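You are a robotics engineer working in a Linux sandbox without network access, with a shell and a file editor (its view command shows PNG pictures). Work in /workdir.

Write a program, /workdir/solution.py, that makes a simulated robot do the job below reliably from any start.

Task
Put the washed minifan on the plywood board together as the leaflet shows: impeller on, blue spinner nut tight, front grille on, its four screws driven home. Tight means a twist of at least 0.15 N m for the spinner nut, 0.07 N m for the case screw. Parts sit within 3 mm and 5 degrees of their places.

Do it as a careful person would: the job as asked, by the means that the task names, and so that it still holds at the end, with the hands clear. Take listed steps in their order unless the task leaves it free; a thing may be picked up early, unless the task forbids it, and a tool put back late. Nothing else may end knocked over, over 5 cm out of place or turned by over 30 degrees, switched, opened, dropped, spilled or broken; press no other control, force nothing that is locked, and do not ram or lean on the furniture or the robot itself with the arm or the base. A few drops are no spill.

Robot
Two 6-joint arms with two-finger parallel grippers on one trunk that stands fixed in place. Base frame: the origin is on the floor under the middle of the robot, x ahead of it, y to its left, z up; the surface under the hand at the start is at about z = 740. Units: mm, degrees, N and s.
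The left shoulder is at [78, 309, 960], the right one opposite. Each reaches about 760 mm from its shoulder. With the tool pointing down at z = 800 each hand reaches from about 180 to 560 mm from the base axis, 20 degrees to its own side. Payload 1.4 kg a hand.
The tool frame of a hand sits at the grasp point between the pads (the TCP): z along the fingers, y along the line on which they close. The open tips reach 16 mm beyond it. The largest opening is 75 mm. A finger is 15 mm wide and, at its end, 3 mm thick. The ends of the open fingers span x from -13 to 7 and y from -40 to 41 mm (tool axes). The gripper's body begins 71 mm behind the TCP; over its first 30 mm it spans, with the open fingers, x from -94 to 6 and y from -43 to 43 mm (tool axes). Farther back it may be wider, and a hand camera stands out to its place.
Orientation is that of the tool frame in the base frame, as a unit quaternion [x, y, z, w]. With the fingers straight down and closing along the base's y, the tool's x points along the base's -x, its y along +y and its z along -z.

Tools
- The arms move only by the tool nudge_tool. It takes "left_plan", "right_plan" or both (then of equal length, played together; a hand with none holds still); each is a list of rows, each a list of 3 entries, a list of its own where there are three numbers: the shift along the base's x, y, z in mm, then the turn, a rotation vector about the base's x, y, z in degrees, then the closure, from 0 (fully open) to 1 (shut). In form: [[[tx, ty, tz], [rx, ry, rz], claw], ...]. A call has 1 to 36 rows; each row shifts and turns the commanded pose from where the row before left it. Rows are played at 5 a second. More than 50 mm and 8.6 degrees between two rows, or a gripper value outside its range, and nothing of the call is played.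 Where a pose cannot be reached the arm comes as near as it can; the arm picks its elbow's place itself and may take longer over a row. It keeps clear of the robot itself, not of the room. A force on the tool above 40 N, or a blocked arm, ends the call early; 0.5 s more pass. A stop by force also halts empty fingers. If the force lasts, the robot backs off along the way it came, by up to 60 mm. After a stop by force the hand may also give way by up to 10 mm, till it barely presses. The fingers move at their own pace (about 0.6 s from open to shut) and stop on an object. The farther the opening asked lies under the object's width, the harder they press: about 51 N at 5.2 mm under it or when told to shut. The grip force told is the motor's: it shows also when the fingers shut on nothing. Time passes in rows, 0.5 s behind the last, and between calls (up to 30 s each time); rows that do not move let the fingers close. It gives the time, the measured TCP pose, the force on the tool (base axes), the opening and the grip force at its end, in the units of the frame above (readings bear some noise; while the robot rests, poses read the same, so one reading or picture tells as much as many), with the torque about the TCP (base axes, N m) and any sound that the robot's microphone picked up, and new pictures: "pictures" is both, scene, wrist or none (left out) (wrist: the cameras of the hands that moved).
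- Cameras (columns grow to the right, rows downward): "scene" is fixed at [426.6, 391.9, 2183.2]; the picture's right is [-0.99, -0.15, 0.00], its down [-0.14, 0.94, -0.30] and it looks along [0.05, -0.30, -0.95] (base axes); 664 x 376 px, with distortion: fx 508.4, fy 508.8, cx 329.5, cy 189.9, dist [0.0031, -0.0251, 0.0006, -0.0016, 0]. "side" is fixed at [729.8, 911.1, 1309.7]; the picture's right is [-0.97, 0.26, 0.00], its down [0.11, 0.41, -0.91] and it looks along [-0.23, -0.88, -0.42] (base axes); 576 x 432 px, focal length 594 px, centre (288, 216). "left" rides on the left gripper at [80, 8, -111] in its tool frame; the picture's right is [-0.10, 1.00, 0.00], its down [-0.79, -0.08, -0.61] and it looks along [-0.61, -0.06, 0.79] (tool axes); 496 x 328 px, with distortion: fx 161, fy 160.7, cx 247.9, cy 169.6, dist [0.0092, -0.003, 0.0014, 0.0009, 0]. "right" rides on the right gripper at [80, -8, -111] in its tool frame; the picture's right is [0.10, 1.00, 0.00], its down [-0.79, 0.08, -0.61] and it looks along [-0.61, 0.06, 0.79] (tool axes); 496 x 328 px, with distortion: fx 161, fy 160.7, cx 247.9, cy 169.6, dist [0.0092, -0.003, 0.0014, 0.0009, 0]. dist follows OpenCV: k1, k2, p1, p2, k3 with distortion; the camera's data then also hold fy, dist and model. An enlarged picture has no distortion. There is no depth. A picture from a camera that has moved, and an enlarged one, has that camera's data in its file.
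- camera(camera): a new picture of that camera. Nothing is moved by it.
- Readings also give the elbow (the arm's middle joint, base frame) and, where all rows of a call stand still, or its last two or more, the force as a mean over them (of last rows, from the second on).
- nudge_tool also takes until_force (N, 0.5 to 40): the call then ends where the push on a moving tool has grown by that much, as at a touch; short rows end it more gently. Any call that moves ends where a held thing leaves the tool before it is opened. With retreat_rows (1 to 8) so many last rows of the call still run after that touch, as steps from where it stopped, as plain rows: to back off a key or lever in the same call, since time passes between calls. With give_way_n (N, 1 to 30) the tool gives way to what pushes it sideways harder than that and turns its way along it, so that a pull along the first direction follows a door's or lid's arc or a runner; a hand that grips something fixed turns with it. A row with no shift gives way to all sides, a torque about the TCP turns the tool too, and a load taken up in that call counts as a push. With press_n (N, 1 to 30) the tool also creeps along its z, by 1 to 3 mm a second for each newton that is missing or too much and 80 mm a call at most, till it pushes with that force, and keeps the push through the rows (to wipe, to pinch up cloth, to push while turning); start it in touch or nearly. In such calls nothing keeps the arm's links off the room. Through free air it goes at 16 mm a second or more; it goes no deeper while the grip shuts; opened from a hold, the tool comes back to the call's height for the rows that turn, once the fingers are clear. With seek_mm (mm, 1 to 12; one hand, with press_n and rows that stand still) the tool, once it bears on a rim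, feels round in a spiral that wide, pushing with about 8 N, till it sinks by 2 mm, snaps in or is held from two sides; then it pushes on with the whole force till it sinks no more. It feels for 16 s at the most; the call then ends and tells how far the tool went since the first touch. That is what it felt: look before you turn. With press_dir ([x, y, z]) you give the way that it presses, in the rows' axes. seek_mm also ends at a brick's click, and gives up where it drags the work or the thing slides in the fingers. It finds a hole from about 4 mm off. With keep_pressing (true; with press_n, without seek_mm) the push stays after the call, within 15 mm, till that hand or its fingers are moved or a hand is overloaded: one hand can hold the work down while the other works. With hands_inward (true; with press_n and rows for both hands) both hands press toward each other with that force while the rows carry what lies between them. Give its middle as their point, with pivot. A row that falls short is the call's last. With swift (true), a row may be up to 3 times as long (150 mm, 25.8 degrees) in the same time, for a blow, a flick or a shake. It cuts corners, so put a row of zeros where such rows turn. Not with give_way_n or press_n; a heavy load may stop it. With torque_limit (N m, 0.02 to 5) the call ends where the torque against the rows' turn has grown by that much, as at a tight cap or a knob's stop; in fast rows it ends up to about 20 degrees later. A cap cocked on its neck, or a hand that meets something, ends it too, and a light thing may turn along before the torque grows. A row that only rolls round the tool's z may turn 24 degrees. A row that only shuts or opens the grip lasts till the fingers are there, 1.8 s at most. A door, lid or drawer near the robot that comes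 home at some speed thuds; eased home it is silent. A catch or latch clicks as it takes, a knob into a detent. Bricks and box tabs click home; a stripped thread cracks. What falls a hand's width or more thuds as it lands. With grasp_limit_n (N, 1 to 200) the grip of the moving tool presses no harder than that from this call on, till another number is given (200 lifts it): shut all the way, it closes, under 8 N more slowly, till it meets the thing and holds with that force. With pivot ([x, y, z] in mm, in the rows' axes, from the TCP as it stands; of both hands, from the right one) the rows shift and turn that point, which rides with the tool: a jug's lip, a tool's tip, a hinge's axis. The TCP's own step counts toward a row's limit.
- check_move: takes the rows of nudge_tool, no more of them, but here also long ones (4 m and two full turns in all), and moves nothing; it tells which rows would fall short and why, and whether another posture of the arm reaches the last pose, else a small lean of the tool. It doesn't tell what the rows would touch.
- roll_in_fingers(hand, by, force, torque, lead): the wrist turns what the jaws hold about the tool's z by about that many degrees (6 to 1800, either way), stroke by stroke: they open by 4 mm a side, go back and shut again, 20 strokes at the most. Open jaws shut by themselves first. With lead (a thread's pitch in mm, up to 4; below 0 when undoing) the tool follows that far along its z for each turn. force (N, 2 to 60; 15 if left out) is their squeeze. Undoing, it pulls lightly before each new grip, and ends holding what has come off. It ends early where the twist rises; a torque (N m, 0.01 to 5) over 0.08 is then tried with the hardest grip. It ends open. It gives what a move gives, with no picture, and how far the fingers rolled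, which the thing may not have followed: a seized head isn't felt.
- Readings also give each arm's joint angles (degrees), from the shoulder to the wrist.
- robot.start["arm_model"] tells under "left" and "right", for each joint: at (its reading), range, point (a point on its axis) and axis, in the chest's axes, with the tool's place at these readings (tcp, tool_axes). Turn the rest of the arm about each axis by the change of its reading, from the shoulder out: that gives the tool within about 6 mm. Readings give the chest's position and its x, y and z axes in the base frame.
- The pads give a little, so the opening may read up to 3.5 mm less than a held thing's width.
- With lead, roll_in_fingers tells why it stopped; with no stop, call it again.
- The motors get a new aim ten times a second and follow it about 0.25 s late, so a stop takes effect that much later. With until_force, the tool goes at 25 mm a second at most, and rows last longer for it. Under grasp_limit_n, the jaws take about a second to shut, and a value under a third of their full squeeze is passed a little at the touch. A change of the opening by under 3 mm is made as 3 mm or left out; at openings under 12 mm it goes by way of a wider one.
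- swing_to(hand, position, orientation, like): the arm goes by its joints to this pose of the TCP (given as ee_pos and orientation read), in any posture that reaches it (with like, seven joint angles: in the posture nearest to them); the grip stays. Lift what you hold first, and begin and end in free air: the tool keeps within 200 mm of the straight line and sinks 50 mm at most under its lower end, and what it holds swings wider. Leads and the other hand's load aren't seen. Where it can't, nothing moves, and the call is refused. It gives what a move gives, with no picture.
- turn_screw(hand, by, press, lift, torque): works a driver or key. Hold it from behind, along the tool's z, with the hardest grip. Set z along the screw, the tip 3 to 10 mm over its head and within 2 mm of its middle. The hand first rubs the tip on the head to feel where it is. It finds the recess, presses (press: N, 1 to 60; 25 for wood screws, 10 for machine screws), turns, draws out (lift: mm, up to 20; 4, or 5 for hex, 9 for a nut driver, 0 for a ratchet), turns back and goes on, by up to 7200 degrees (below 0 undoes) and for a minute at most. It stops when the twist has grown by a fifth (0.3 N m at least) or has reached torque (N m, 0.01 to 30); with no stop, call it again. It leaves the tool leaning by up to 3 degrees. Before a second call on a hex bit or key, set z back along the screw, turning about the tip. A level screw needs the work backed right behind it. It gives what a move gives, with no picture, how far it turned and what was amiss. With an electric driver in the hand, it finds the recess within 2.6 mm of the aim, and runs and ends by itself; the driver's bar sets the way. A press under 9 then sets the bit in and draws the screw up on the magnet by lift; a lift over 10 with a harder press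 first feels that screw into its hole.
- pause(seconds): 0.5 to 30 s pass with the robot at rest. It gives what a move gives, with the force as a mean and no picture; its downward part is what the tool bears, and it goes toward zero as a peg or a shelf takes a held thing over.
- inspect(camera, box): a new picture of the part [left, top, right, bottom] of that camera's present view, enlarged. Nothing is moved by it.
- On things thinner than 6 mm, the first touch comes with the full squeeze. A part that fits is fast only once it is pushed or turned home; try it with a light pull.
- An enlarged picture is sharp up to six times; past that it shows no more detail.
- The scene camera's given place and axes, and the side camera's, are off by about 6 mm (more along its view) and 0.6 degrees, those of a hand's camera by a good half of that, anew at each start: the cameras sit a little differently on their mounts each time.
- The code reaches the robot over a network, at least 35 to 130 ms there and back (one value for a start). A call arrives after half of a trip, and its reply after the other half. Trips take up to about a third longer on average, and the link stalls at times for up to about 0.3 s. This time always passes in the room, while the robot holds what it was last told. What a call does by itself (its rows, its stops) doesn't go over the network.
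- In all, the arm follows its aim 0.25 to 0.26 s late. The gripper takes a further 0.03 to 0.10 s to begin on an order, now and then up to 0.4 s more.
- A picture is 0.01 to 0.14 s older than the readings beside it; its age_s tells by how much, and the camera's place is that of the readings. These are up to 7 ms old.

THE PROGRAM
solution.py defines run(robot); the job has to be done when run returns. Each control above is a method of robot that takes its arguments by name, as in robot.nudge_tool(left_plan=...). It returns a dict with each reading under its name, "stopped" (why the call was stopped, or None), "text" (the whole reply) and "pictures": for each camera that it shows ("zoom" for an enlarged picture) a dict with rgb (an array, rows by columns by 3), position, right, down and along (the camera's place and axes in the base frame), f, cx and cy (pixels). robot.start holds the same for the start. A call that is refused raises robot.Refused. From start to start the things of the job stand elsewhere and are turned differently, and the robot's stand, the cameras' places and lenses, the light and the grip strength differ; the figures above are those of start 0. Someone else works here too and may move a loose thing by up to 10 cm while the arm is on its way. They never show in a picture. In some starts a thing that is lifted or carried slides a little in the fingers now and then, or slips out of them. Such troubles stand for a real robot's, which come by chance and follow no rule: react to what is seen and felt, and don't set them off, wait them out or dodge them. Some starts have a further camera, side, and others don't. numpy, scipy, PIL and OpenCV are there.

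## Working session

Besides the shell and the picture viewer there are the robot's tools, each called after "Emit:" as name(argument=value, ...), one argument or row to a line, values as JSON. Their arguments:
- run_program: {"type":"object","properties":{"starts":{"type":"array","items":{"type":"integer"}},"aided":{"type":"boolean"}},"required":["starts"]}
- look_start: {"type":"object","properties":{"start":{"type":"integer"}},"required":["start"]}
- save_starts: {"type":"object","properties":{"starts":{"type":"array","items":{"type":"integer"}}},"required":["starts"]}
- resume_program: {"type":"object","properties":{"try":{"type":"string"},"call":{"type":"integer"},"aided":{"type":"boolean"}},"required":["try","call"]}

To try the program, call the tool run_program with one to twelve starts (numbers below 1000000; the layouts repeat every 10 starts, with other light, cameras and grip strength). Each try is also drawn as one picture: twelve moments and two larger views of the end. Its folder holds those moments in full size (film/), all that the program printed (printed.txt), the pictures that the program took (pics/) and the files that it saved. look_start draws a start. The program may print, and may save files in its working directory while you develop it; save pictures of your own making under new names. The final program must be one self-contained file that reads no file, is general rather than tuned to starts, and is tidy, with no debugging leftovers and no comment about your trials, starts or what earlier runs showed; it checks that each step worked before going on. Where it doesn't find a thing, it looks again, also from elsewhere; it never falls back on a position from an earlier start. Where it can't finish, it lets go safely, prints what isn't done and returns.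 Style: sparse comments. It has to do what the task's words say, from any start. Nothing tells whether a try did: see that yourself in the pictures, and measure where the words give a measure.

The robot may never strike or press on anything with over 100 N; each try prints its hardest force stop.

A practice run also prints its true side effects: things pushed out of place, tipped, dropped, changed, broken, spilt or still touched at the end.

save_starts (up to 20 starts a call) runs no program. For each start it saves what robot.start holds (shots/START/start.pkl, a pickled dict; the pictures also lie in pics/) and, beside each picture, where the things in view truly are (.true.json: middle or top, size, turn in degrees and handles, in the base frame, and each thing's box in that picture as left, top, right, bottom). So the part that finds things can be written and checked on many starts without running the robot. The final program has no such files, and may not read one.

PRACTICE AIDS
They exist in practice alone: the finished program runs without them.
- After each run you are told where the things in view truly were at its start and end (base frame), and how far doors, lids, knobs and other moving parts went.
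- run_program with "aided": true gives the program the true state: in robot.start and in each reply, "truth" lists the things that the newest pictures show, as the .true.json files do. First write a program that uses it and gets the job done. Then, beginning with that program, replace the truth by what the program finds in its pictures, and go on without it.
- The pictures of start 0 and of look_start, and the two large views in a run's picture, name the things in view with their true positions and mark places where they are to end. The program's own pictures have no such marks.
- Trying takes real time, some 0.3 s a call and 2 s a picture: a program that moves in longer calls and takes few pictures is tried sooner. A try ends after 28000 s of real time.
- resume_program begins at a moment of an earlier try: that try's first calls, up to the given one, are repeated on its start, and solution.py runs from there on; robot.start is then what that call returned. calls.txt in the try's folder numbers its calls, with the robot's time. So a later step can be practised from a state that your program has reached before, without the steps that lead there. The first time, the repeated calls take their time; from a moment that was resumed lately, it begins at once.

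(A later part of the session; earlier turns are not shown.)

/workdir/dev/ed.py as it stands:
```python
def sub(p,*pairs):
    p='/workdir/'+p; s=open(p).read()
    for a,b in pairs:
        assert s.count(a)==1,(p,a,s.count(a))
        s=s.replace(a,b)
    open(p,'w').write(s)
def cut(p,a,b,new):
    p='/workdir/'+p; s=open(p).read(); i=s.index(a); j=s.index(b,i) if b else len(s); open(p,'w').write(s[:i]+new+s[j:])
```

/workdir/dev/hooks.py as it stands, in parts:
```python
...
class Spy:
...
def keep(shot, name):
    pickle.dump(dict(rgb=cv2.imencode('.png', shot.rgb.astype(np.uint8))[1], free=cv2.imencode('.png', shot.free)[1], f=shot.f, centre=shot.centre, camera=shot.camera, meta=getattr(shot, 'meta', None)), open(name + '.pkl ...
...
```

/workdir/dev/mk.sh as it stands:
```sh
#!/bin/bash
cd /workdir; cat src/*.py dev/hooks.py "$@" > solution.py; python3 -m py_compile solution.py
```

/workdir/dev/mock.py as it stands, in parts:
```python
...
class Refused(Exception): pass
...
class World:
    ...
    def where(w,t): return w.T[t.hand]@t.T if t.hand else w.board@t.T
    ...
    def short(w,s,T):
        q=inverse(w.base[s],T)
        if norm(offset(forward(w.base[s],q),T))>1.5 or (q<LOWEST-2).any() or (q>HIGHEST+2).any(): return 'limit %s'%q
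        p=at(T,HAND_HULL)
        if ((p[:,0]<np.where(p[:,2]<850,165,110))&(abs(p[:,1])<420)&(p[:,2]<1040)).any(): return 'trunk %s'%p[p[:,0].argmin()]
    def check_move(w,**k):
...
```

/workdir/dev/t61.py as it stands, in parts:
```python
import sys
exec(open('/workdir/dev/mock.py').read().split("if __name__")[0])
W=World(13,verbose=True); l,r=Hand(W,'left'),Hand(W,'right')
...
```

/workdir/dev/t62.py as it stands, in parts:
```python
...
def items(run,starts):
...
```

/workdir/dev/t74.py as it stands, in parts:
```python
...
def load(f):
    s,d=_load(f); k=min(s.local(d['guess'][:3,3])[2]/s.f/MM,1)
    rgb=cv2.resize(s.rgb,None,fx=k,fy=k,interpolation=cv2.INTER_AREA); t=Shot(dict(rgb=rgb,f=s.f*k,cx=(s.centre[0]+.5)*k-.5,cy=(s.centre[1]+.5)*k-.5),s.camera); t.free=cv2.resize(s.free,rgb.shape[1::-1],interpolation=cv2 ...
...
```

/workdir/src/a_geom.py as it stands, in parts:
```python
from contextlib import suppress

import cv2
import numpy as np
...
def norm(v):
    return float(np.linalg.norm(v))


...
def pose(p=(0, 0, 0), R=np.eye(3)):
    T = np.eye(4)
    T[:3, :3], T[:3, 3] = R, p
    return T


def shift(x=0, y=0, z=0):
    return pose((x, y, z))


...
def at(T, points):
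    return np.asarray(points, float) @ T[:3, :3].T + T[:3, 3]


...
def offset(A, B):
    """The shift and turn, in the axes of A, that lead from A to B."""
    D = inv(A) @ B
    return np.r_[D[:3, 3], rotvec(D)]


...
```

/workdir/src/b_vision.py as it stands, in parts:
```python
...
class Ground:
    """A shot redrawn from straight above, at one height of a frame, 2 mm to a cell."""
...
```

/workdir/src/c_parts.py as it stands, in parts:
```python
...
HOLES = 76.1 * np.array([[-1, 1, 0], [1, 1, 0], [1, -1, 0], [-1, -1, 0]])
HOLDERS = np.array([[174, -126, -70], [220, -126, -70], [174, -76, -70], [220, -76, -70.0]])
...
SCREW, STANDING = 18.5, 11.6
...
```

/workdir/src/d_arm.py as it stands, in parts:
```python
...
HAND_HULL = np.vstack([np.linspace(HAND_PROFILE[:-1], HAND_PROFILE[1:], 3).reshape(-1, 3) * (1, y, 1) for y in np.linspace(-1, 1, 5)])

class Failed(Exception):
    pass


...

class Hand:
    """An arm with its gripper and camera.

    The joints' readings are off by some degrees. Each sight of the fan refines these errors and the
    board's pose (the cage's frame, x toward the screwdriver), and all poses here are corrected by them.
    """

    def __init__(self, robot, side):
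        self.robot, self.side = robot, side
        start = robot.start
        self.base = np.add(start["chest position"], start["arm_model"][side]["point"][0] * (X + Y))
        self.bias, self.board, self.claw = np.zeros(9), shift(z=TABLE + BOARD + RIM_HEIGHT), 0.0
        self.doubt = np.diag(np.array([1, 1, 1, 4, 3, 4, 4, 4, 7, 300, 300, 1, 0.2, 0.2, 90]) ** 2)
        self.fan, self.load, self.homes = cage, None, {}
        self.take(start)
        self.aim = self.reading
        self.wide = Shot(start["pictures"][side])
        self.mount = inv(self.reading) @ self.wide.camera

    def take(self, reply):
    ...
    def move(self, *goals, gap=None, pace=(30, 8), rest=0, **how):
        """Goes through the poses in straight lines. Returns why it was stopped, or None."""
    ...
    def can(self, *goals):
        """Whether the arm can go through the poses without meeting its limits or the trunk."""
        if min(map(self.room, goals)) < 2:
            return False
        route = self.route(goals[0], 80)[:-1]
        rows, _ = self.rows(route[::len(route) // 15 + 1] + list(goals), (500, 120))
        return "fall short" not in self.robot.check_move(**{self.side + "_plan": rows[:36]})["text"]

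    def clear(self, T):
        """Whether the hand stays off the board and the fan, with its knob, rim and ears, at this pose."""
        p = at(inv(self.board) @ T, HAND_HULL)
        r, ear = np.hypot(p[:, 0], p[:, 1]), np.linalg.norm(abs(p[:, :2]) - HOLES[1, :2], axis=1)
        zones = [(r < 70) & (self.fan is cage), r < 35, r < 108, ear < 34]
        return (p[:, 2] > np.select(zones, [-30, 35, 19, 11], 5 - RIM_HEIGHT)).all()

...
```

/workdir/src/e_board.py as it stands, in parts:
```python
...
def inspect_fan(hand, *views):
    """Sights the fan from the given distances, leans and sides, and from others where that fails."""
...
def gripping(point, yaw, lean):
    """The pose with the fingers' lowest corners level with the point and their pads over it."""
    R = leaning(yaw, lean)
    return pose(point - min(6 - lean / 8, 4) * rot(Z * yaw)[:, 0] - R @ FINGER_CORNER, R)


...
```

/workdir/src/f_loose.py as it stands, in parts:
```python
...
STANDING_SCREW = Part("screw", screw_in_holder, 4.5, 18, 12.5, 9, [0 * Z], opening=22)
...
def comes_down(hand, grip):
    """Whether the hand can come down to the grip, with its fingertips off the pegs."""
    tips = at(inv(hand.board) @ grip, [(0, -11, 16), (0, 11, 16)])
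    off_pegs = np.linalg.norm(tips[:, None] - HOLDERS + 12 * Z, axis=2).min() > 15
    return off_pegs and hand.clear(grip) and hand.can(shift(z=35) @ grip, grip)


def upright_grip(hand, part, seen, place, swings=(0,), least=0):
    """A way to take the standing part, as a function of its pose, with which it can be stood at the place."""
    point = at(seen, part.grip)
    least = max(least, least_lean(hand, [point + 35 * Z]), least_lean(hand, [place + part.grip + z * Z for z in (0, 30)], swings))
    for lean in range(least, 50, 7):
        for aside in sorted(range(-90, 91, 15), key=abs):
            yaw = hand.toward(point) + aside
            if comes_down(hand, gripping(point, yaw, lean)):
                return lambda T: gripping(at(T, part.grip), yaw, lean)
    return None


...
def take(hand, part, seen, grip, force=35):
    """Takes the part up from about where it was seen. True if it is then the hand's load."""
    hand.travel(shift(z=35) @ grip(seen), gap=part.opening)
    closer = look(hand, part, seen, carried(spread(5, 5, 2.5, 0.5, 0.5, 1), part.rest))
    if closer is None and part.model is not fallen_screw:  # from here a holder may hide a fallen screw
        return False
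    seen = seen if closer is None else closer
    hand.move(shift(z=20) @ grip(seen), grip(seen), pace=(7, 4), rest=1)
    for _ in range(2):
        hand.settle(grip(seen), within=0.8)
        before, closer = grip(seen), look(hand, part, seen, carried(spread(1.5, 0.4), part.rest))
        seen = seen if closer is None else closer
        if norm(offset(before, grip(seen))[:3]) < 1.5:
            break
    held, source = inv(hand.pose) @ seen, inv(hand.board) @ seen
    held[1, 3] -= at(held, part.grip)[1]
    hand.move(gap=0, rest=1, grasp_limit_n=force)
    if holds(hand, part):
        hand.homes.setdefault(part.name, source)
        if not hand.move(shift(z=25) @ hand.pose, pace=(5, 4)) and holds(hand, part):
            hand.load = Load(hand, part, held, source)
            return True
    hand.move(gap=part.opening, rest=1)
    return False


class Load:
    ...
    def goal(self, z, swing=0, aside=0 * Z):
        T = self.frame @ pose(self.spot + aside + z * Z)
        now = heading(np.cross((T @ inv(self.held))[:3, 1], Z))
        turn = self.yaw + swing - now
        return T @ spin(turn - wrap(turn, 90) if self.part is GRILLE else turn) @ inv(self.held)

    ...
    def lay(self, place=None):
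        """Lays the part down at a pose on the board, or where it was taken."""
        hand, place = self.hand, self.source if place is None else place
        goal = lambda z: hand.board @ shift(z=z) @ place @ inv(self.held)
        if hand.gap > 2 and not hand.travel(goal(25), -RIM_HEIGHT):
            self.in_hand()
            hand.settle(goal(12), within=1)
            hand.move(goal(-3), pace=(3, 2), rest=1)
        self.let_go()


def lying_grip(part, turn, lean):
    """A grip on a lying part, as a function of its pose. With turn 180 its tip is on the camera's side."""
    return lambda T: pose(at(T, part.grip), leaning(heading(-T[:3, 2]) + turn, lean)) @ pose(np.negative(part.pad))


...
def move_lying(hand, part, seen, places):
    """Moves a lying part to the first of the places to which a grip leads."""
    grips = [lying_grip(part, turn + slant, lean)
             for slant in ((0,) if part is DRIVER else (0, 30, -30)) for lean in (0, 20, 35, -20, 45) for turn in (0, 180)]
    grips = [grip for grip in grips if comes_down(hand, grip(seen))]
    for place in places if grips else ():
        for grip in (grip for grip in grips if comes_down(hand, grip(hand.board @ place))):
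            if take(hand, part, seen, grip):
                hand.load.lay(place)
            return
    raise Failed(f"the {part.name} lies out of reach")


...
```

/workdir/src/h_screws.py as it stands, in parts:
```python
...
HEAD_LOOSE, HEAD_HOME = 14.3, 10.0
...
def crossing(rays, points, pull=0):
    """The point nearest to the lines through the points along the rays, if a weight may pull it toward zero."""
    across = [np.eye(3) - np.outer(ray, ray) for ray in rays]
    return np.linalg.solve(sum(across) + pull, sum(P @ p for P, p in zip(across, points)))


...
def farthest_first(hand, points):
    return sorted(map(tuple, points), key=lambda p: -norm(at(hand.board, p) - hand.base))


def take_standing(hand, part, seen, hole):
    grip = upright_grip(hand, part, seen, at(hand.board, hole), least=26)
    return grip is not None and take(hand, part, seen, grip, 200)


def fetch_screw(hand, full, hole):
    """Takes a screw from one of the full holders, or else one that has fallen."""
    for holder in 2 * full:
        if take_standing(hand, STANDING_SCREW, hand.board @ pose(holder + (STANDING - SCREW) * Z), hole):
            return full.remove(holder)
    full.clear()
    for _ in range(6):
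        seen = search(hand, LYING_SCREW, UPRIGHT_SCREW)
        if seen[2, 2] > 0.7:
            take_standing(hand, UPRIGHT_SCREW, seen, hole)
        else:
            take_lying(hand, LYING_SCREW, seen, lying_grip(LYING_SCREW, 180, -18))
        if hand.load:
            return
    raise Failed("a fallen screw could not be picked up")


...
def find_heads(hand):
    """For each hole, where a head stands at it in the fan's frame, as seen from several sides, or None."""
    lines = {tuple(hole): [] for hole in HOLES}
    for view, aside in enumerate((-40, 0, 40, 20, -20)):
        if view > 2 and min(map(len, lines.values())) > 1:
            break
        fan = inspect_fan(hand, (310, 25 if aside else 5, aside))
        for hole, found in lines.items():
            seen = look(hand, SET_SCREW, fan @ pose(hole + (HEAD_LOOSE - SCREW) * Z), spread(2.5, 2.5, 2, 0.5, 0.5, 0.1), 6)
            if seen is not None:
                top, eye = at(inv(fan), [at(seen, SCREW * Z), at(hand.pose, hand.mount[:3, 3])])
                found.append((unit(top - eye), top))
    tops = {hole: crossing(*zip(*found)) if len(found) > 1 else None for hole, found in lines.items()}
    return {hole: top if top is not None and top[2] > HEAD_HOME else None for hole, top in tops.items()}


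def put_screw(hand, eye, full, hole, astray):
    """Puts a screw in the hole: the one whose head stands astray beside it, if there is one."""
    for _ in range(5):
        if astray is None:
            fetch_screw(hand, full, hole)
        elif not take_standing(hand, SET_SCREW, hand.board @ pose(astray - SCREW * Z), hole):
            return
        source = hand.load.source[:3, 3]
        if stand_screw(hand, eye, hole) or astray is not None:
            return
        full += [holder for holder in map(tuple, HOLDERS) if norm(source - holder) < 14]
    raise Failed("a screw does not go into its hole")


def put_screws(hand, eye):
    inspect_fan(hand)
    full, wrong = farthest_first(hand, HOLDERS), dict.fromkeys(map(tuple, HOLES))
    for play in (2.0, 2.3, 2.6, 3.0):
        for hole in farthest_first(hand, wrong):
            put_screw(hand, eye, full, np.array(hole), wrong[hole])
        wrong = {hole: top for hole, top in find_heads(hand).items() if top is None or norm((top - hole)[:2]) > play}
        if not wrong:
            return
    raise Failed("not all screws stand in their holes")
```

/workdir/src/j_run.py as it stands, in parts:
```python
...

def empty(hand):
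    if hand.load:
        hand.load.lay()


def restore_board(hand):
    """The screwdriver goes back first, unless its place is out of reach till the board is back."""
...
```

```bash
cd /workdir; cat > /tmp/ed1.py <<'E'
exec(open('dev/ed.py').read())
sub('src/a_geom.py',("from contextlib import suppress\n","from contextlib import suppress\nfrom itertools import cycle, islice\n"))
sub('src/d_arm.py',
("""

class Failed(Exception):""","""BEAM_EDGE = 125, 893


class Failed(Exception):"""),
("""class Hand:
""",'''def off_trunk(T):
    """How far a hand with this pose stays from the beam that carries the arms."""
    return np.linalg.norm(np.maximum(at(T, HAND_HULL)[:, ::2] - BEAM_EDGE, 0), axis=1).min()


class Hand:
'''),
("""            self.aim = self.reading
            self.move(goal, pace=(10, 4))
""","""            self.aim = self.reading
            if self.move(goal, pace=(10, 4)):
                break
"""),
("""        if min(map(self.room, goals)) < 2:""","""        if min(map(self.room, goals)) < 2 or min(map(off_trunk, goals)) < 16:"""))
sub('src/f_loose.py',
("""            if comes_down(hand, gripping(point, yaw, lean)):""","""            if off_trunk(gripping(point, yaw, lean)) > 35 and comes_down(hand, gripping(point, yaw, lean)):"""),
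("""    hand.move(shift(z=20) @ grip(seen), grip(seen), pace=(7, 4), rest=1)
""","""    if hand.move(shift(z=20) @ grip(seen), grip(seen), pace=(7, 4), rest=1) and norm(offset(hand.pose, grip(seen))[:3]) > 8:
        return False
"""),
("""            hand.move(goal(-3), pace=(3, 2), rest=1)
""","""            for z in (1.5, 0, -1.5, -3):
                if hand.move(goal(z), pace=(3, 2), rest=1) or hand.force[2] > 7:
                    break
"""),
("""for lean in (0, 20, 35, -20, 45) for turn in (0, 180)]
    grips = [grip for grip in grips if comes_down(hand, grip(seen))]
""","""for lean in (0, 20, -10, 35, -20, 45) for turn in (0, 180)]
    grips = sorted((grip for grip in grips if comes_down(hand, grip(seen))), key=lambda grip: off_trunk(grip(seen)) < 30)
"""))
sub('src/h_screws.py',
('''def fetch_screw(hand, full, hole):
    """Takes a screw from one of the full holders, or else one that has fallen."""
    for holder in 2 * full:
        if take_standing(hand, STANDING_SCREW, hand.board @ pose(holder + (STANDING - SCREW) * Z), hole):
            return full.remove(holder)
    full.clear()
''','''def fetch_screw(hand, holders, hole):
    """Takes a screw from the next holder that has one, or else one that has fallen."""
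    for holder in islice(holders, 2 * len(HOLDERS)):
        if take_standing(hand, STANDING_SCREW, hand.board @ pose(holder + (STANDING - SCREW) * Z), hole):
            return
'''),
("""    tops = {hole: crossing(*zip(*found)) if len(found) > 1 else None for hole, found in lines.items()}
    return {hole: top if top is not None and top[2] > HEAD_HOME else None for hole, top in tops.items()}
""","""    proud = lambda found: len(found) > 1 and crossing(*zip(*found))[2] > HEAD_HOME
    return {hole: np.mean(found, 0)[1] if proud(found) else None for hole, found in lines.items()}
"""),
("def put_screw(hand, eye, full, hole, astray):","def put_screw(hand, eye, holders, hole, astray):"),
("fetch_screw(hand, full, hole)","fetch_screw(hand, holders, hole)"),
("""        source = hand.load.source[:3, 3]
""",""),
("""        full += [holder for holder in map(tuple, HOLDERS) if norm(source - holder) < 14]
    raise Failed("a screw does not go into its hole")
""",""))
cut('src/h_screws.py',"def put_screws(",None,'''def put_screws(hand, eye):
    inspect_fan(hand)
    holders, wrong = cycle(farthest_first(hand, HOLDERS)), dict.fromkeys(map(tuple, HOLES))
    for play in (2.6, 2.8, 3.0, 3.5):
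        for hole in farthest_first(hand, wrong):
            with suppress(Failed):
                put_screw(hand, eye, holders, np.array(hole), wrong[hole])
            empty(hand)
        wrong = {hole: top for hole, top in find_heads(hand).items() if top is None or norm(top - hole - HEAD_LOOSE * Z) > play}
        if not wrong:
            return
    raise Failed(f"{len(wrong)} of the screws could not be stood in the holes")
''')
sub('src/j_run.py',("""def empty(hand):
    if hand.load:
        hand.load.lay()


""",""))
sub('src/f_loose.py',("""def lying_grip(""","""def empty(hand):
    if hand.load:
        hand.load.lay()


def lying_grip("""))
E
python3 /tmp/ed1.py; sed -n 1,22p src/d_arm.py
python3 - <<'E'
s=open('/workdir/dev/mock.py').read()
s=s.replace("if ((p[:,0]<np.where(p[:,2]<850,165,110))&(abs(p[:,1])<420)&(p[:,2]<1040)).any():","if off_trunk(T)<22 or ((p[:,0]<110)&(abs(p[:,1])<420)&(p[:,2]<1040)).any():")
open('/workdir/dev/mock.py','w').write(s)
E
export OMP_NUM_THREADS=1; (python3 dev/mock.py "range(5)" > /tmp/m1 2>&1 & python3 dev/mock.py "range(5,10)" > /tmp/m2 2>&1; wait); cat /tmp/m1 /tmp/m2 | cut -c1-330
```

```text
# ---------------------------------------------------------------- the arms
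# Joints: turn, shoulder, elbow, wrist pitch, wrist side, roll.

SHOULDER, UPPER_ARM, FOREARM, WRIST, ELBOW_KINK = 20.0, 264.0, 252.2, 74.0, 13.76
WRIST_TO_TCP = np.array([44, 0, 166.3])
LOWEST = np.array([-148, -88, 2, -88, -88, -118])
HIGHEST = np.array([148, 118, 175, 88, 88, 118])
STIFFNESS = np.array([300, 450, 270, 12.5, 12, 12]) * 1000 / np.degrees(1) ** 2
MID_REACH = np.array([0, 25, 110, 45, 0, 0])
OPEN, FINGER_CORNER = 75.0, np.array([6, 0, 15.5])
# The hand but for its fingertips, from the camera round to the gripper's body: x, half width, z.
HAND_PROFILE = np.array([[101, 22, -119], [88, 22, -105], [40, 12, -120], [6, 50, -70], [6, 30, -38], [6, 19, -11],
                         [-29, 14, -11], [-75, 35, -55], [-80, 50, -58], [-105, 50, -58]])
HAND_HULL = np.vstack([np.linspace(HAND_PROFILE[:-1], HAND_PROFILE[1:], 3).reshape(-1, 3) * (1, y, 1) for y in np.linspace(-1, 1, 5)])
BEAM_EDGE = 125, 893


class Failed(Exception):
    pass

== start 0
board in reach 40; impeller on 77; spinner nut tight 279; grille on 313; screws in 478; screws driven home 1790; left hand empty 1790; left hand clear 1791; right hand empty 1806; board back 1865; screwdriver back 1871; right hand clear 1875; 
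  sim 1875 s, 1298 calls, 289 pics, cpu 28 board [-2.   0.5  0.   0.   0.  -0. ] driver [-0.  -2.  -0.4] [-41.0, -11.0, 0.0, -80.0, -8.5, -8.5, -8.5, -8.5]
== start 1
board in reach 38; impeller on 76; spinner nut tight 278; grille on 311; screws in 474; screws driven home 1786; left hand empty 1786; left hand clear 1787; right hand empty 1802; board back 1859; screwdriver back 1865; right hand clear 1868; 
  sim 1868 s, 1294 calls, 289 pics, cpu 29 board [-0.1 -0.1  0.   0.   0.   0.1] driver [-0.  -0.1 -0.2] [-41.0, -11.0, 0.0, -80.0, -8.5, -8.5, -8.5, -8.5]
== start 2
board in reach 41; impeller on 78; spinner nut tight 279; grille on 314; screws in 456; screws driven home 1809; left hand empty 1809; left hand clear 1810; right hand empty 1828; board back 1888; screwdriver back 1895; right hand clear 1898; 
  sim 1898 s, 1315 calls, 293 pics, cpu 30 board [-1.5  1.5  0.   0.   0.  -0. ] driver [-0.1 -1.5 -1.4] [-41.0, -11.0, 0.0, -80.0, -8.5, -8.5, -8.5, -8.5]
== start 3
board in reach 48; impeller on 84; spinner nut tight 285; grille on 318; screws in 461; screws driven home 1810; left hand empty 1810; left hand clear 1811; right hand empty 1829; board back 1895; screwdriver back 1900; right hand clear 1904; 
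  sim 1904 s, 1319 calls, 293 pics, cpu 30 board [ 0.1 -0.1  0.   0.   0.  -0. ] driver [0.  0.1 0.1] [-41.0, -11.0, 0.0, -80.0, -8.5, -8.5, -8.5, -8.5]
== start 4
board in reach 42; impeller on 80; spinner nut tight 283; grille on 316; screws in 477; screws driven home 1782; left hand empty 1782; left hand clear 1784; right hand empty 1798; board back 1858; screwdriver back 1864; right hand clear 1868; 
  sim 1868 s, 1296 calls, 289 pics, cpu 28 board [-1.9  0.9  0.   0.   0.   0. ] driver [-0.  -1.9 -1. ] [-41.0, -11.0, 0.0, -80.0, -8.5, -8.5, -8.5, -8.5]
== start 5
board in reach 40; impeller on 77; spinner nut tight 281; grille on 314; screws in 478; screws driven home 1790; left hand empty 1790; left hand clear 1792; right hand empty 1806; board back 1864; screwdriver back 1870; right hand clear 1874; 
  sim 1874 s, 1296 calls, 289 pics, cpu 28 board [-1.9  0.9  0.   0.   0.  -0. ] driver [-0.  -1.9 -0.9] [-41.0, -11.0, 0.0, -80.0, -8.5, -8.5, -8.5, -8.5]
== start 6
board in reach 43; impeller on 79; spinner nut tight 280; grille on 313; screws in 459; screws driven home 1806; left hand empty 1806; left hand clear 1807; right hand empty 1825; board back 1888; screwdriver back 1894; right hand clear 1897; 
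  sim 1897 s, 1317 calls, 293 pics, cpu 29 board [-1.5  1.3  0.   0.   0.  -0. ] driver [-0.1 -1.5 -1.2] [-41.0, -11.0, 0.0, -80.0, -8.5, -8.5, -8.5, -8.5]
== start 7
board in reach 41; impeller on 78; spinner nut tight 280; grille on 314; screws in 460; screws driven home 1808; left hand empty 1808; left hand clear 1809; right hand empty 1827; board back 1888; screwdriver back 1894; right hand clear 1897; 
  sim 1897 s, 1316 calls, 293 pics, cpu 30 board [-1.5  1.5  0.   0.   0.   0. ] driver [-0.1 -1.5 -1.5] [-41.0, -11.0, 0.0, -80.0, -8.5, -8.5, -8.5, -8.5]
== start 8
board in reach 40; impeller on 78; spinner nut tight 283; grille on 316; screws in 476; screws driven home 1787; left hand empty 1787; left hand clear 1788; right hand empty 1802; board back 1861; screwdriver back 1867; right hand clear 1871; 
  sim 1871 s, 1299 calls, 289 pics, cpu 29 board [-1.8  1.1  0.   0.   0.  -0. ] driver [-0.  -1.8 -1.1] [-41.0, -11.0, 0.0, -80.0, -8.5, -8.5, -8.5, -8.5]
== start 9
board in reach 45; impeller on 81; spinner nut tight 284; grille on 318; screws in 465; screws driven home 1815; left hand empty 1815; left hand clear 1816; right hand empty 1834; board back 1898; screwdriver back 1904; right hand clear 1907; 
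  sim 1907 s, 1318 calls, 293 pics, cpu 29 board [-0.1  0.1  0.   0.   0.  -0.1] driver [ 0.  -0.1  0.4] [-41.0, -11.0, 0.0, -80.0, -8.5, -8.5, -8.5, -8.5]
```

```bash
cd /workdir; cat > dev/e40.py <<'E'
_run = run
_travel = Hand.travel
def _dtravel(s, goal, height=80, gap=None):
    if s.robot.last.get('time', 0) > LIMIT[0]: LIMIT[0] += 300; raise s.robot.Refused('time')
    return _travel(s, goal, height, gap)
Hand.travel = _dtravel
_ground = Ground.__init__
def _kground(s, shot, frame, z, *a):
    _ground(s, shot, frame, z, *a); _n[0] += 1; keep(shot, 'g%03d_%d' % (_n[0], z))
Ground.__init__ = _kground
LIMIT = [2500]
def run(robot):
    _run(Spy(robot))
E
dev/mk.sh dev/watch.py dev/e40.py; cp -r src old/src_038; df -h /workdir | tail -1; du -sh runs
```

```text
/dev/vda        252G  5.6G   76G   7% /
3.8G	runs
```

Emit:
run_program(
  starts=[40,41,42,43,44,45,46,47,48,49,24,51],
  aided=true,
)

```text
start 40: the program ran to its end; ended at 2218 s after 1587 calls; force stops 3, the hardest at 47 N; side effects: none; picture: runs/038_start40/film.png
truly, at the start (base frame, mm): fan impeller middle [490.0, -245.0, 769.0], turned -139.0 degrees; front grille middle [790.0, 112.0, 773.0], turned -139.0 degrees; spinner nut middle [606.0, 134.0, 763.0], turned -139.0 degrees; case screw middle [386.0, -70.0, 773.0], turned -139.0 degrees; case screw middle [384.0, -138.0, 773.0], turned -139.0 degrees; case screw middle [352.0, -100.0, 773.0], turned -139.0 degrees; cross screwdriver middle [353.0, -263.0, 769.0], turned -49.0 degrees; motor cage middle [606.0, -58.0, 797.0], turned -139.0 degrees; fan board middle [600.0, -51.0, 780.0], turned -139.0 degrees; perfume box middle [140.0, -479.0, 758.0], turned -142.0 degrees
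truly, at the end (base frame, mm): fan impeller middle [594.0, -47.0, 815.0], turned -123.0 degrees; front grille middle [594.0, -47.0, 853.0], turned -139.0 degrees; spinner nut middle [593.0, -47.0, 839.0], turned -122.0 degrees; case screw middle [601.0, 60.0, 842.0], turned 139.0 degrees; case screw middle [585.0, -154.0, 842.0], turned 121.0 degrees; case screw middle [486.0, -39.0, 842.0], turned 135.0 degrees; hair oil box middle [196.0, -543.0, 757.0], turned -137.0 degrees; perfume box middle [140.0, -479.0, 758.0], turned -142.0 degrees; serum box middle [251.0, -608.0, 755.0], turned -136.0 degrees; cross screwdriver middle [347.0, -261.0, 769.0], turned -50.0 degrees; mascara box middle [307.0, -672.0, 751.0], turned -134.0 degrees; night cream box middle [105.0, -621.0, 760.0], turned -132.0 degrees; soap box middle [49.0, -557.0, 754.0], turned -135.0 degrees; powder box middle [160.0, -686.0, 751.0], turned -145.0 degrees; lipstick box middle [215.0, -750.0, 752.0], turned -143.0 degrees
Done: board in reach.
Done: impeller on.
Done: spinner nut tight.
Done: grille on.
Done: screws in.
Done: screws driven home.
Done: left hand empty.
Done: left hand clear.
Done: right hand empty.
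Done: board back.
Done: screwdriver back.
Done: right hand clear.

start 41: the program ran to its end; ended at 628 s after 497 calls; force stops 0; side effects: none; picture: runs/038_start41/film.png
truly, at the start (base frame, mm): fan impeller middle [491.0, -222.0, 769.0], turned -138.0 degrees; front grille middle [784.0, 140.0, 773.0], turned -138.0 degrees; spinner nut middle [580.0, 155.0, 763.0], turned 47.0 degrees; case screw middle [417.0, -87.0, 773.0], turned -138.0 degrees; case screw middle [384.0, -49.0, 773.0], turned -138.0 degrees; case screw middle [384.0, -117.0, 773.0], turned -138.0 degrees; case screw middle [350.0, -79.0, 773.0], turned -138.0 degrees; cross screwdriver middle [355.0, -242.0, 769.0], turned -48.0 degrees; motor cage middle [603.0, -33.0, 797.0], turned -138.0 degrees; fan board middle [598.0, -26.0, 780.0], turned -138.0 degrees; perfume box middle [146.0, -462.0, 758.0], turned -141.0 degrees
truly, at the end (base frame, mm): fan impeller middle [601.0, -18.0, 815.0], turned 110.0 degrees; front grille middle [601.0, -18.0, 854.0], turned -138.0 degrees; spinner nut middle [601.0, -18.0, 839.0], turned 43.0 degrees; case screw middle [708.0, -25.0, 846.0], turned -146.0 degrees; case screw middle [611.0, 90.0, 848.0], turned -129.0 degrees; case screw middle [594.0, -125.0, 846.0], turned -151.0 degrees; case screw middle [493.0, -12.0, 846.0], turned -165.0 degrees; hair oil box middle [203.0, -526.0, 757.0], turned -136.0 degrees; serum box middle [260.0, -589.0, 755.0], turned -135.0 degrees; perfume box middle [146.0, -462.0, 758.0], turned -141.0 degrees; mascara box middle [316.0, -652.0, 751.0], turned -133.0 degrees; cross screwdriver middle [358.0, -235.0, 769.0], turned -48.0 degrees; night cream box middle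 [113.0, -605.0, 760.0], turned -131.0 degrees; powder box middle [170.0, -669.0, 751.0], turned -144.0 degrees; soap box middle [57.0, -542.0, 754.0], turned -134.0 degrees; lipstick box middle [227.0, -732.0, 752.0], turned -142.0 degrees
Done: board in reach.
Done: impeller on.
Done: spinner nut tight.
Done: grille on.
Not done: screws in (1 of the screws could not be stood in the holes).
Not done: screws driven home.
Done: left hand empty.
Done: left hand clear.
Done: right hand empty.
Done: board back.
Done: screwdriver back.
Done: right hand clear.

start 42: the program ran to its end; ended at 2083 s after 1527 calls; force stops 0; side effects: none; picture: runs/038_start42/film.png
truly, at the start (base frame, mm): fan impeller middle [661.0, -109.0, 769.0], turned -76.0 degrees; front grille middle [480.0, 321.0, 773.0], turned -76.0 degrees; spinner nut middle [377.0, 149.0, 763.0], turned -9.0 degrees; case screw middle [507.0, -110.0, 773.0], turned -76.0 degrees; case screw middle [458.0, -122.0, 773.0], turned -76.0 degrees; case screw middle [517.0, -154.0, 773.0], turned -76.0 degrees; case screw middle [469.0, -166.0, 773.0], turned -76.0 degrees; cross screwdriver middle [615.0, -238.0, 769.0], turned 14.0 degrees; motor cage middle [547.0, 80.0, 797.0], turned -76.0 degrees; fan board middle [539.0, 78.0, 780.0], turned -76.0 degrees
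truly, at the end (base frame, mm): fan impeller middle [536.0, 70.0, 815.0], turned -49.0 degrees; front grille middle [536.0, 69.0, 853.0], turned -77.0 degrees; spinner nut middle [536.0, 69.0, 839.0], turned 29.0 degrees; case screw middle [627.0, 13.0, 842.0], turned -138.0 degrees; cross screwdriver middle [612.0, -244.0, 769.0], turned 13.0 degrees
Done: board in reach.
Done: impeller on.
Done: spinner nut tight.
Done: grille on.
Done: screws in.
Done: screws driven home.
Done: left hand empty.
Done: left hand clear.
Done: right hand empty.
Done: board back.
Done: screwdriver back.
Done: right hand clear.

start 43: the program ran to its end; ended at 2040 s after 1453 calls; force stops 0; side effects: none; picture: runs/038_start43/film.png
truly, at the start (base frame, mm): fan impeller middle [656.0, -106.0, 769.0], turned -95.0 degrees; front grille middle [625.0, 359.0, 773.0], turned -95.0 degrees; spinner nut middle [477.0, 247.0, 763.0], turned -95.0 degrees; case screw middle [510.0, -57.0, 773.0], turned -95.0 degrees; case screw middle [460.0, -52.0, 773.0], turned -95.0 degrees; case screw middle [506.0, -102.0, 773.0], turned -95.0 degrees; case screw middle [456.0, -97.0, 773.0], turned -95.0 degrees; cross screwdriver middle [570.0, -214.0, 769.0], turned -5.0 degrees
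truly, at the end (base frame, mm): fan impeller middle [597.0, 105.0, 815.0], turned -60.0 degrees; front grille middle [598.0, 105.0, 853.0], turned -95.0 degrees; spinner nut middle [597.0, 105.0, 839.0], turned -67.0 degrees; case screw middle [666.0, 23.0, 842.0], turned -146.0 degrees; case screw middle [515.0, 36.0, 842.0], turned -134.0 degrees; perfume box middle [566.0, -517.0, 758.0], turned -98.0 degrees; soap box middle [555.0, -636.0, 754.0], turned -91.0 degrees; cross screwdriver middle [570.0, -221.0, 769.0], turned -5.0 degrees; hair oil box middle [651.0, -525.0, 757.0], turned -93.0 degrees
Done: board in reach.
Done: impeller on.
Done: spinner nut tight.
Done: grille on.
Done: screws in.
Done: screws driven home.
Done: left hand empty.
Done: left hand clear.
Done: right hand empty.
Done: board back.
Done: screwdriver back.
Done: right hand clear.

start 44: the program ran to its end; ended at 2090 s after 1501 calls; force stops 0; side effects: none; picture: runs/038_start44/film.png
truly, at the start (base frame, mm): fan impeller middle [525.0, -180.0, 769.0], turned -135.0 degrees; front grille middle [796.0, 199.0, 773.0], turned -135.0 degrees; spinner nut middle [618.0, 223.0, 763.0], turned -77.0 degrees; cross screwdriver middle [390.0, -209.0, 769.0], turned -45.0 degrees; motor cage middle [626.0, 16.0, 797.0], turned -135.0 degrees; fan board middle [620.0, 22.0, 780.0], turned -135.0 degrees; perfume box middle [195.0, -441.0, 758.0], turned -138.0 degrees
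truly, at the end (base frame, mm): fan impeller middle [626.0, 31.0, 815.0], turned -111.0 degrees; front grille middle [626.0, 30.0, 853.0], turned -135.0 degrees; spinner nut middle [626.0, 30.0, 839.0], turned -64.0 degrees; hair oil box middle [255.0, -501.0, 757.0], turned -133.0 degrees; serum box middle [316.0, -561.0, 755.0], turned -132.0 degrees; perfume box middle [195.0, -441.0, 758.0], turned -138.0 degrees; mascara box middle [376.0, -620.0, 751.0], turned -130.0 degrees; night cream box middle [171.0, -586.0, 760.0], turned -128.0 degrees; powder box middle [231.0, -646.0, 751.0], turned -141.0 degrees; soap box middle [110.0, -526.0, 754.0], turned -131.0 degrees; cross screwdriver middle [398.0, -204.0, 769.0], turned -45.0 degrees; lipstick box middle [291.0, -706.0, 752.0], turned -139.0 degrees
Done: board in reach.
Done: impeller on.
Done: spinner nut tight.
Done: grille on.
Done: screws in.
Done: screws driven home.
Done: left hand empty.
Done: left hand clear.
Done: right hand empty.
Done: board back.
Done: screwdriver back.
Done: right hand clear.

start 45: the program ran to its end; ended at 2219 s after 1561 calls; force stops 0; side effects: none; picture: runs/038_start45/film.png
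truly, at the start (base frame, mm): fan impeller middle [497.0, -250.0, 769.0], turned -139.0 degrees; front grille middle [771.0, 85.0, 773.0], turned -140.0 degrees; spinner nut middle [611.0, 130.0, 763.0], turned -139.0 degrees; case screw middle [392.0, -76.0, 773.0], turned -139.0 degrees; case screw middle [391.0, -143.0, 773.0], turned -139.0 degrees; case screw middle [358.0, -105.0, 773.0], turned -139.0 degrees; cross screwdriver middle [361.0, -268.0, 769.0], turned -49.0 degrees; perfume box middle [149.0, -485.0, 758.0], turned -142.0 degrees; motor cage middle [612.0, -62.0, 797.0], turned -139.0 degrees; fan board middle [607.0, -56.0, 780.0], turned -139.0 degrees; hair oil box middle [204.0, -549.0, 757.0], turned -137.0 degrees
truly, at the end (base frame, mm): fan impeller middle [612.0, -53.0, 815.0], turned -112.0 degrees; front grille middle [612.0, -52.0, 853.0], turned -139.0 degrees; spinner nut middle [611.0, -53.0, 839.0], turned -117.0 degrees; case screw middle [619.0, 54.0, 842.0], turned 164.0 degrees; case screw middle [603.0, -160.0, 842.0], turned 161.0 degrees; case screw middle [504.0, -45.0, 842.0], turned 118.0 degrees; hair oil box middle [204.0, -549.0, 757.0], turned -137.0 degrees; perfume box middle [149.0, -485.0, 758.0], turned -142.0 degrees; serum box middle [260.0, -613.0, 755.0], turned -136.0 degrees; cross screwdriver middle [364.0, -265.0, 769.0], turned -50.0 degrees; mascara box middle [316.0, -678.0, 751.0], turned -134.0 degrees; night cream box middle [114.0, -628.0, 760.0], turned -132.0 degrees; soap box middle [58.0, -563.0, 754.0], turned -135.0 degrees; powder box middle [169.0, -692.0, 751.0], turned -145.0 degrees; lipstick box middle [225.0, -756.0, 752.0], turned -143.0 degrees
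Done: board in reach.
Done: impeller on.
Done: spinner nut tight.
Done: grille on.
Done: screws in.
Done: screws driven home.
Done: left hand empty.
Done: left hand clear.
Done: right hand empty.
Done: board back.
Done: screwdriver back.
Done: right hand clear.

start 46: the program ran to its end; ended at 2041 s after 1426 calls; force stops 0; side effects: none; picture: runs/038_start46/film.png
truly, at the start (base frame, mm): fan impeller middle [627.0, -197.0, 769.0], turned -105.0 degrees; front grille middle [671.0, 267.0, 773.0], turned -105.0 degrees; spinner nut middle [507.0, 181.0, 763.0], turned -105.0 degrees; case screw middle [491.0, -125.0, 773.0], turned -105.0 degrees; case screw middle [442.0, -112.0, 773.0], turned -105.0 degrees; case screw middle [479.0, -168.0, 773.0], turned -105.0 degrees; case screw middle [431.0, -156.0, 773.0], turned -105.0 degrees; cross screwdriver middle [525.0, -289.0, 769.0], turned -15.0 degrees; motor cage middle [616.0, 23.0, 797.0], turned -105.0 degrees
truly, at the end (base frame, mm): fan impeller middle [615.0, 36.0, 815.0], turned -72.0 degrees; front grille middle [615.0, 36.0, 853.0], turned -104.0 degrees; spinner nut middle [615.0, 35.0, 839.0], turned -79.0 degrees; case screw middle [670.0, -57.0, 842.0], turned 172.0 degrees; case screw middle [522.0, -20.0, 842.0], turned -153.0 degrees; perfume box middle [472.0, -587.0, 758.0], turned -108.0 degrees; cross screwdriver middle [534.0, -282.0, 769.0], turned -15.0 degrees; hair oil box middle [554.0, -609.0, 757.0], turned -103.0 degrees; soap box middle [442.0, -703.0, 754.0], turned -101.0 degrees; night cream box middle [524.0, -725.0, 760.0], turned -98.0 degrees; serum box middle [637.0, -631.0, 755.0], turned -102.0 degrees
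Done: board in reach.
Done: impeller on.
Done: spinner nut tight.
Done: grille on.
Done: screws in.
Done: screws driven home.
Done: left hand empty.
Done: left hand clear.
Done: right hand empty.
Done: board back.
Done: screwdriver back.
Done: right hand clear.

start 47: the program ran to its end; ended at 1994 s after 1413 calls; force stops 0; side effects: none; picture: runs/038_start47/film.png
truly, at the start (base frame, mm): fan impeller middle [614.0, -230.0, 769.0], turned -101.0 degrees; front grille middle [630.0, 236.0, 773.0], turned -101.0 degrees; spinner nut middle [465.0, 151.0, 763.0], turned -26.0 degrees; case screw middle [474.0, -167.0, 773.0], turned -101.0 degrees; case screw middle [425.0, -157.0, 773.0], turned -101.0 degrees; case screw middle [465.0, -211.0, 773.0], turned -101.0 degrees; case screw middle [416.0, -201.0, 773.0], turned -101.0 degrees; cross screwdriver middle [518.0, -328.0, 769.0], turned -11.0 degrees; motor cage middle [590.0, -11.0, 797.0], turned -101.0 degrees; fan board middle [581.0, -9.0, 780.0], turned -101.0 degrees
truly, at the end (base frame, mm): fan impeller middle [589.0, 0.0, 815.0], turned -65.0 degrees; front grille middle [589.0, 0.0, 853.0], turned -101.0 degrees; spinner nut middle [589.0, 0.0, 839.0], turned 13.0 degrees; case screw middle [529.0, 89.0, 842.0], turned -129.0 degrees; case screw middle [649.0, -89.0, 842.0], turned -148.0 degrees; case screw middle [499.0, -60.0, 842.0], turned -138.0 degrees; cross screwdriver middle [526.0, -319.0, 769.0], turned -11.0 degrees; perfume box middle [484.0, -629.0, 758.0], turned -104.0 degrees; hair oil box middle [567.0, -646.0, 757.0], turned -99.0 degrees; soap box middle [461.0, -747.0, 754.0], turned -97.0 degrees
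Done: board in reach.
Done: impeller on.
Done: spinner nut tight.
Done: grille on.
Done: screws in.
Done: screws driven home.
Done: left hand empty.
Done: left hand clear.
Done: right hand empty.
Done: board back.
Done: screwdriver back.
Done: right hand clear.

start 48: the program ran to its end; ended at 2056 s after 1505 calls; force stops 0; side effects: none; picture: runs/038_start48/film.png
truly, at the start (base frame, mm): fan impeller middle [494.0, -202.0, 769.0], turned -137.0 degrees; front grille middle [806.0, 162.0, 773.0], turned -61.0 degrees; spinner nut middle [596.0, 181.0, 763.0], turned -137.0 degrees; case screw middle [418.0, -68.0, 773.0], turned -137.0 degrees; case screw middle [384.0, -32.0, 773.0], turned -137.0 degrees; case screw middle [385.0, -99.0, 773.0], turned -137.0 degrees; case screw middle [351.0, -62.0, 773.0], turned -137.0 degrees; cross screwdriver middle [359.0, -225.0, 769.0], turned -47.0 degrees; motor cage middle [603.0, -11.0, 797.0], turned -137.0 degrees; fan board middle [598.0, -4.0, 780.0], turned -137.0 degrees; perfume box middle [155.0, -449.0, 758.0], turned -140.0 degrees
truly, at the end (base frame, mm): fan impeller middle [608.0, -1.0, 815.0], turned 58.0 degrees; front grille middle [608.0, -1.0, 853.0], turned -47.0 degrees; spinner nut middle [608.0, -1.0, 839.0], turned -153.0 degrees; case screw middle [603.0, -109.0, 842.0], turned 162.0 degrees; case screw middle [500.0, 3.0, 842.0], turned 138.0 degrees; hair oil box middle [212.0, -511.0, 757.0], turned -135.0 degrees; serum box middle [270.0, -573.0, 755.0], turned -134.0 degrees; mascara box middle [328.0, -636.0, 751.0], turned -132.0 degrees; cross screwdriver middle [368.0, -224.0, 769.0], turned -47.0 degrees; night cream box middle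 [124.0, -593.0, 760.0], turned -130.0 degrees; powder box middle [182.0, -655.0, 751.0], turned -143.0 degrees; lipstick box middle [240.0, -717.0, 752.0], turned -141.0 degrees
Done: board in reach.
Done: impeller on.
Done: spinner nut tight.
Done: grille on.
Done: screws in.
Done: screws driven home.
Done: left hand empty.
Done: left hand clear.
Done: right hand empty.
Done: board back.
Done: screwdriver back.
Done: right hand clear.

start 49: the program ran to its end; ended at 2182 s after 1634 calls; force stops 0; side effects: none; picture: runs/038_start49/film.png
truly, at the start (base frame, mm): fan impeller middle [668.0, -205.0, 769.0], turned -99.0 degrees; front grille middle [664.0, 261.0, 773.0], turned -99.0 degrees; spinner nut middle [510.0, 159.0, 763.0], turned -99.0 degrees; case screw middle [525.0, -147.0, 773.0], turned -99.0 degrees; case screw middle [475.0, -139.0, 773.0], turned -99.0 degrees; case screw middle [518.0, -192.0, 773.0], turned -99.0 degrees; case screw middle [468.0, -184.0, 773.0], turned -99.0 degrees; perfume box middle [554.0, -609.0, 758.0], turned -102.0 degrees; cross screwdriver middle [576.0, -307.0, 769.0], turned -9.0 degrees
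truly, at the end (base frame, mm): fan impeller middle [637.0, 18.0, 815.0], turned -68.0 degrees; front grille middle [638.0, 17.0, 853.0], turned -100.0 degrees; spinner nut middle [637.0, 17.0, 839.0], turned -73.0 degrees; case screw middle [724.0, 80.0, 842.0], turned -147.0 degrees; case screw middle [575.0, 105.0, 842.0], turned -126.0 degrees; case screw middle [699.0, -70.0, 842.0], turned -150.0 degrees; case screw middle [549.0, -45.0, 842.0], turned -138.0 degrees; perfume box middle [554.0, -609.0, 758.0], turned -102.0 degrees; cross screwdriver middle [587.0, -304.0, 769.0], turned -9.0 degrees; soap box middle [535.0, -728.0, 754.0], turned -95.0 degrees; hair oil box middle [638.0, -622.0, 757.0], turned -97.0 degrees
Done: board in reach.
Done: impeller on.
Done: spinner nut tight.
Done: grille on.
Done: screws in.
Done: screws driven home.
Done: left hand empty.
Done: left hand clear.
Done: right hand empty.
Done: board back.
Done: screwdriver back.
Done: right hand clear.

start 24: the program ran to its end; ended at 1933 s after 1400 calls; force stops 0; side effects: none; picture: runs/038_start24/film.png
truly, at the start (base frame, mm): fan impeller middle [525.0, -180.0, 769.0], turned -135.0 degrees; front grille middle [796.0, 199.0, 773.0], turned -135.0 degrees; spinner nut middle [618.0, 223.0, 763.0], turned -77.0 degrees; case screw middle [443.0, -50.0, 773.0], turned -135.0 degrees; case screw middle [407.0, -14.0, 773.0], turned -135.0 degrees; case screw middle [411.0, -82.0, 773.0], turned -135.0 degrees; case screw middle [376.0, -46.0, 773.0], turned -135.0 degrees; cross screwdriver middle [390.0, -209.0, 769.0], turned -45.0 degrees; perfume box middle [195.0, -441.0, 758.0], turned -138.0 degrees; motor cage middle [626.0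, 16.0, 797.0], turned -135.0 degrees; fan board middle [620.0, 22.0, 780.0], turned -135.0 degrees; hair oil box middle [255.0, -501.0, 757.0], turned -133.0 degrees
truly, at the end (base frame, mm): fan impeller middle [619.0, 30.0, 815.0], turned -176.0 degrees; front grille middle [619.0, 29.0, 853.0], turned -133.0 degrees; spinner nut middle [619.0, 30.0, 839.0], turned -61.0 degrees; case screw middle [623.0, -77.0, 842.0], turned 121.0 degrees; hair oil box middle [255.0, -501.0, 757.0], turned -133.0 degrees; serum box middle [316.0, -560.0, 755.0], turned -132.0 degrees; perfume box middle [195.0, -441.0, 758.0], turned -138.0 degrees; mascara box middle [376.0, -620.0, 751.0], turned -130.0 degrees; night cream box middle [171.0, -586.0, 760.0], turned -128.0 degrees; powder box middle [231.0, -646.0, 751.0], turned -141.0 degrees; soap box middle [111.0, -526.0, 754.0], turned -131.0 degrees; cross screwdriver middle [398.0, -209.0, 769.0], turned -42.0 degrees; lipstick box middle [291.0, -706.0, 752.0], turned -139.0 degrees
Done: board in reach.
Done: impeller on.
Done: spinner nut tight.
Done: grille on.
Done: screws in.
Done: screws driven home.
Done: left hand empty.
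Done: left hand clear.
Done: right hand empty.
Done: board back.
Done: screwdriver back.
Done: right hand clear.

start 51: the program ran to its end; ended at 2620 s after 1864 calls; force stops 0; side effects: none; picture: runs/038_start51/film.png
truly, at the start (base frame, mm): fan impeller middle [491.0, -222.0, 769.0], turned -138.0 degrees; front grille middle [784.0, 140.0, 773.0], turned -138.0 degrees; spinner nut middle [580.0, 155.0, 763.0], turned 47.0 degrees; case screw middle [384.0, -49.0, 773.0], turned -138.0 degrees; case screw middle [384.0, -117.0, 773.0], turned -138.0 degrees; case screw middle [350.0, -79.0, 773.0], turned -138.0 degrees; cross screwdriver middle [355.0, -242.0, 769.0], turned -48.0 degrees; motor cage middle [603.0, -33.0, 797.0], turned -138.0 degrees; fan board middle [598.0, -26.0, 780.0], turned -138.0 degrees; perfume box middle [146.0, -462.0, 758.0], turned -141.0 degrees
truly, at the end (base frame, mm): fan impeller middle [609.0, -21.0, 815.0], turned -114.0 degrees; front grille middle [609.0, -21.0, 853.0], turned -139.0 degrees; spinner nut middle [609.0, -21.0, 839.0], turned 67.0 degrees; case screw middle [615.0, 86.0, 842.0], turned 166.0 degrees; case screw middle [602.0, -128.0, 843.0], turned 21.0 degrees; case screw middle [501.0, -15.0, 842.0], turned 134.0 degrees; hair oil box middle [203.0, -526.0, 757.0], turned -136.0 degrees; serum box middle [260.0, -589.0, 755.0], turned -135.0 degrees; perfume box middle [146.0, -462.0, 758.0], turned -141.0 degrees; mascara box middle [316.0, -652.0, 751.0], turned -133.0 degrees; cross screwdriver middle [374.0, -239.0, 762.0], turned -52.0 degrees; night cream box middle [113.0, -605.0, 760.0], turned -131.0 degrees; powder box middle [170.0, -669.0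, 751.0], turned -144.0 degrees; soap box middle [57.0, -542.0, 754.0], turned -134.0 degrees; lipstick box middle [227.0, -732.0, 752.0], turned -142.0 degrees
Done: board in reach.
Done: impeller on.
Done: spinner nut tight.
Done: grille on.
Done: screws in.
Not done: screws driven home (time).
Done: left hand empty.
Done: left hand clear.
Done: right hand empty.
Done: board back.
Done: screwdriver back.
Done: right hand clear.
```

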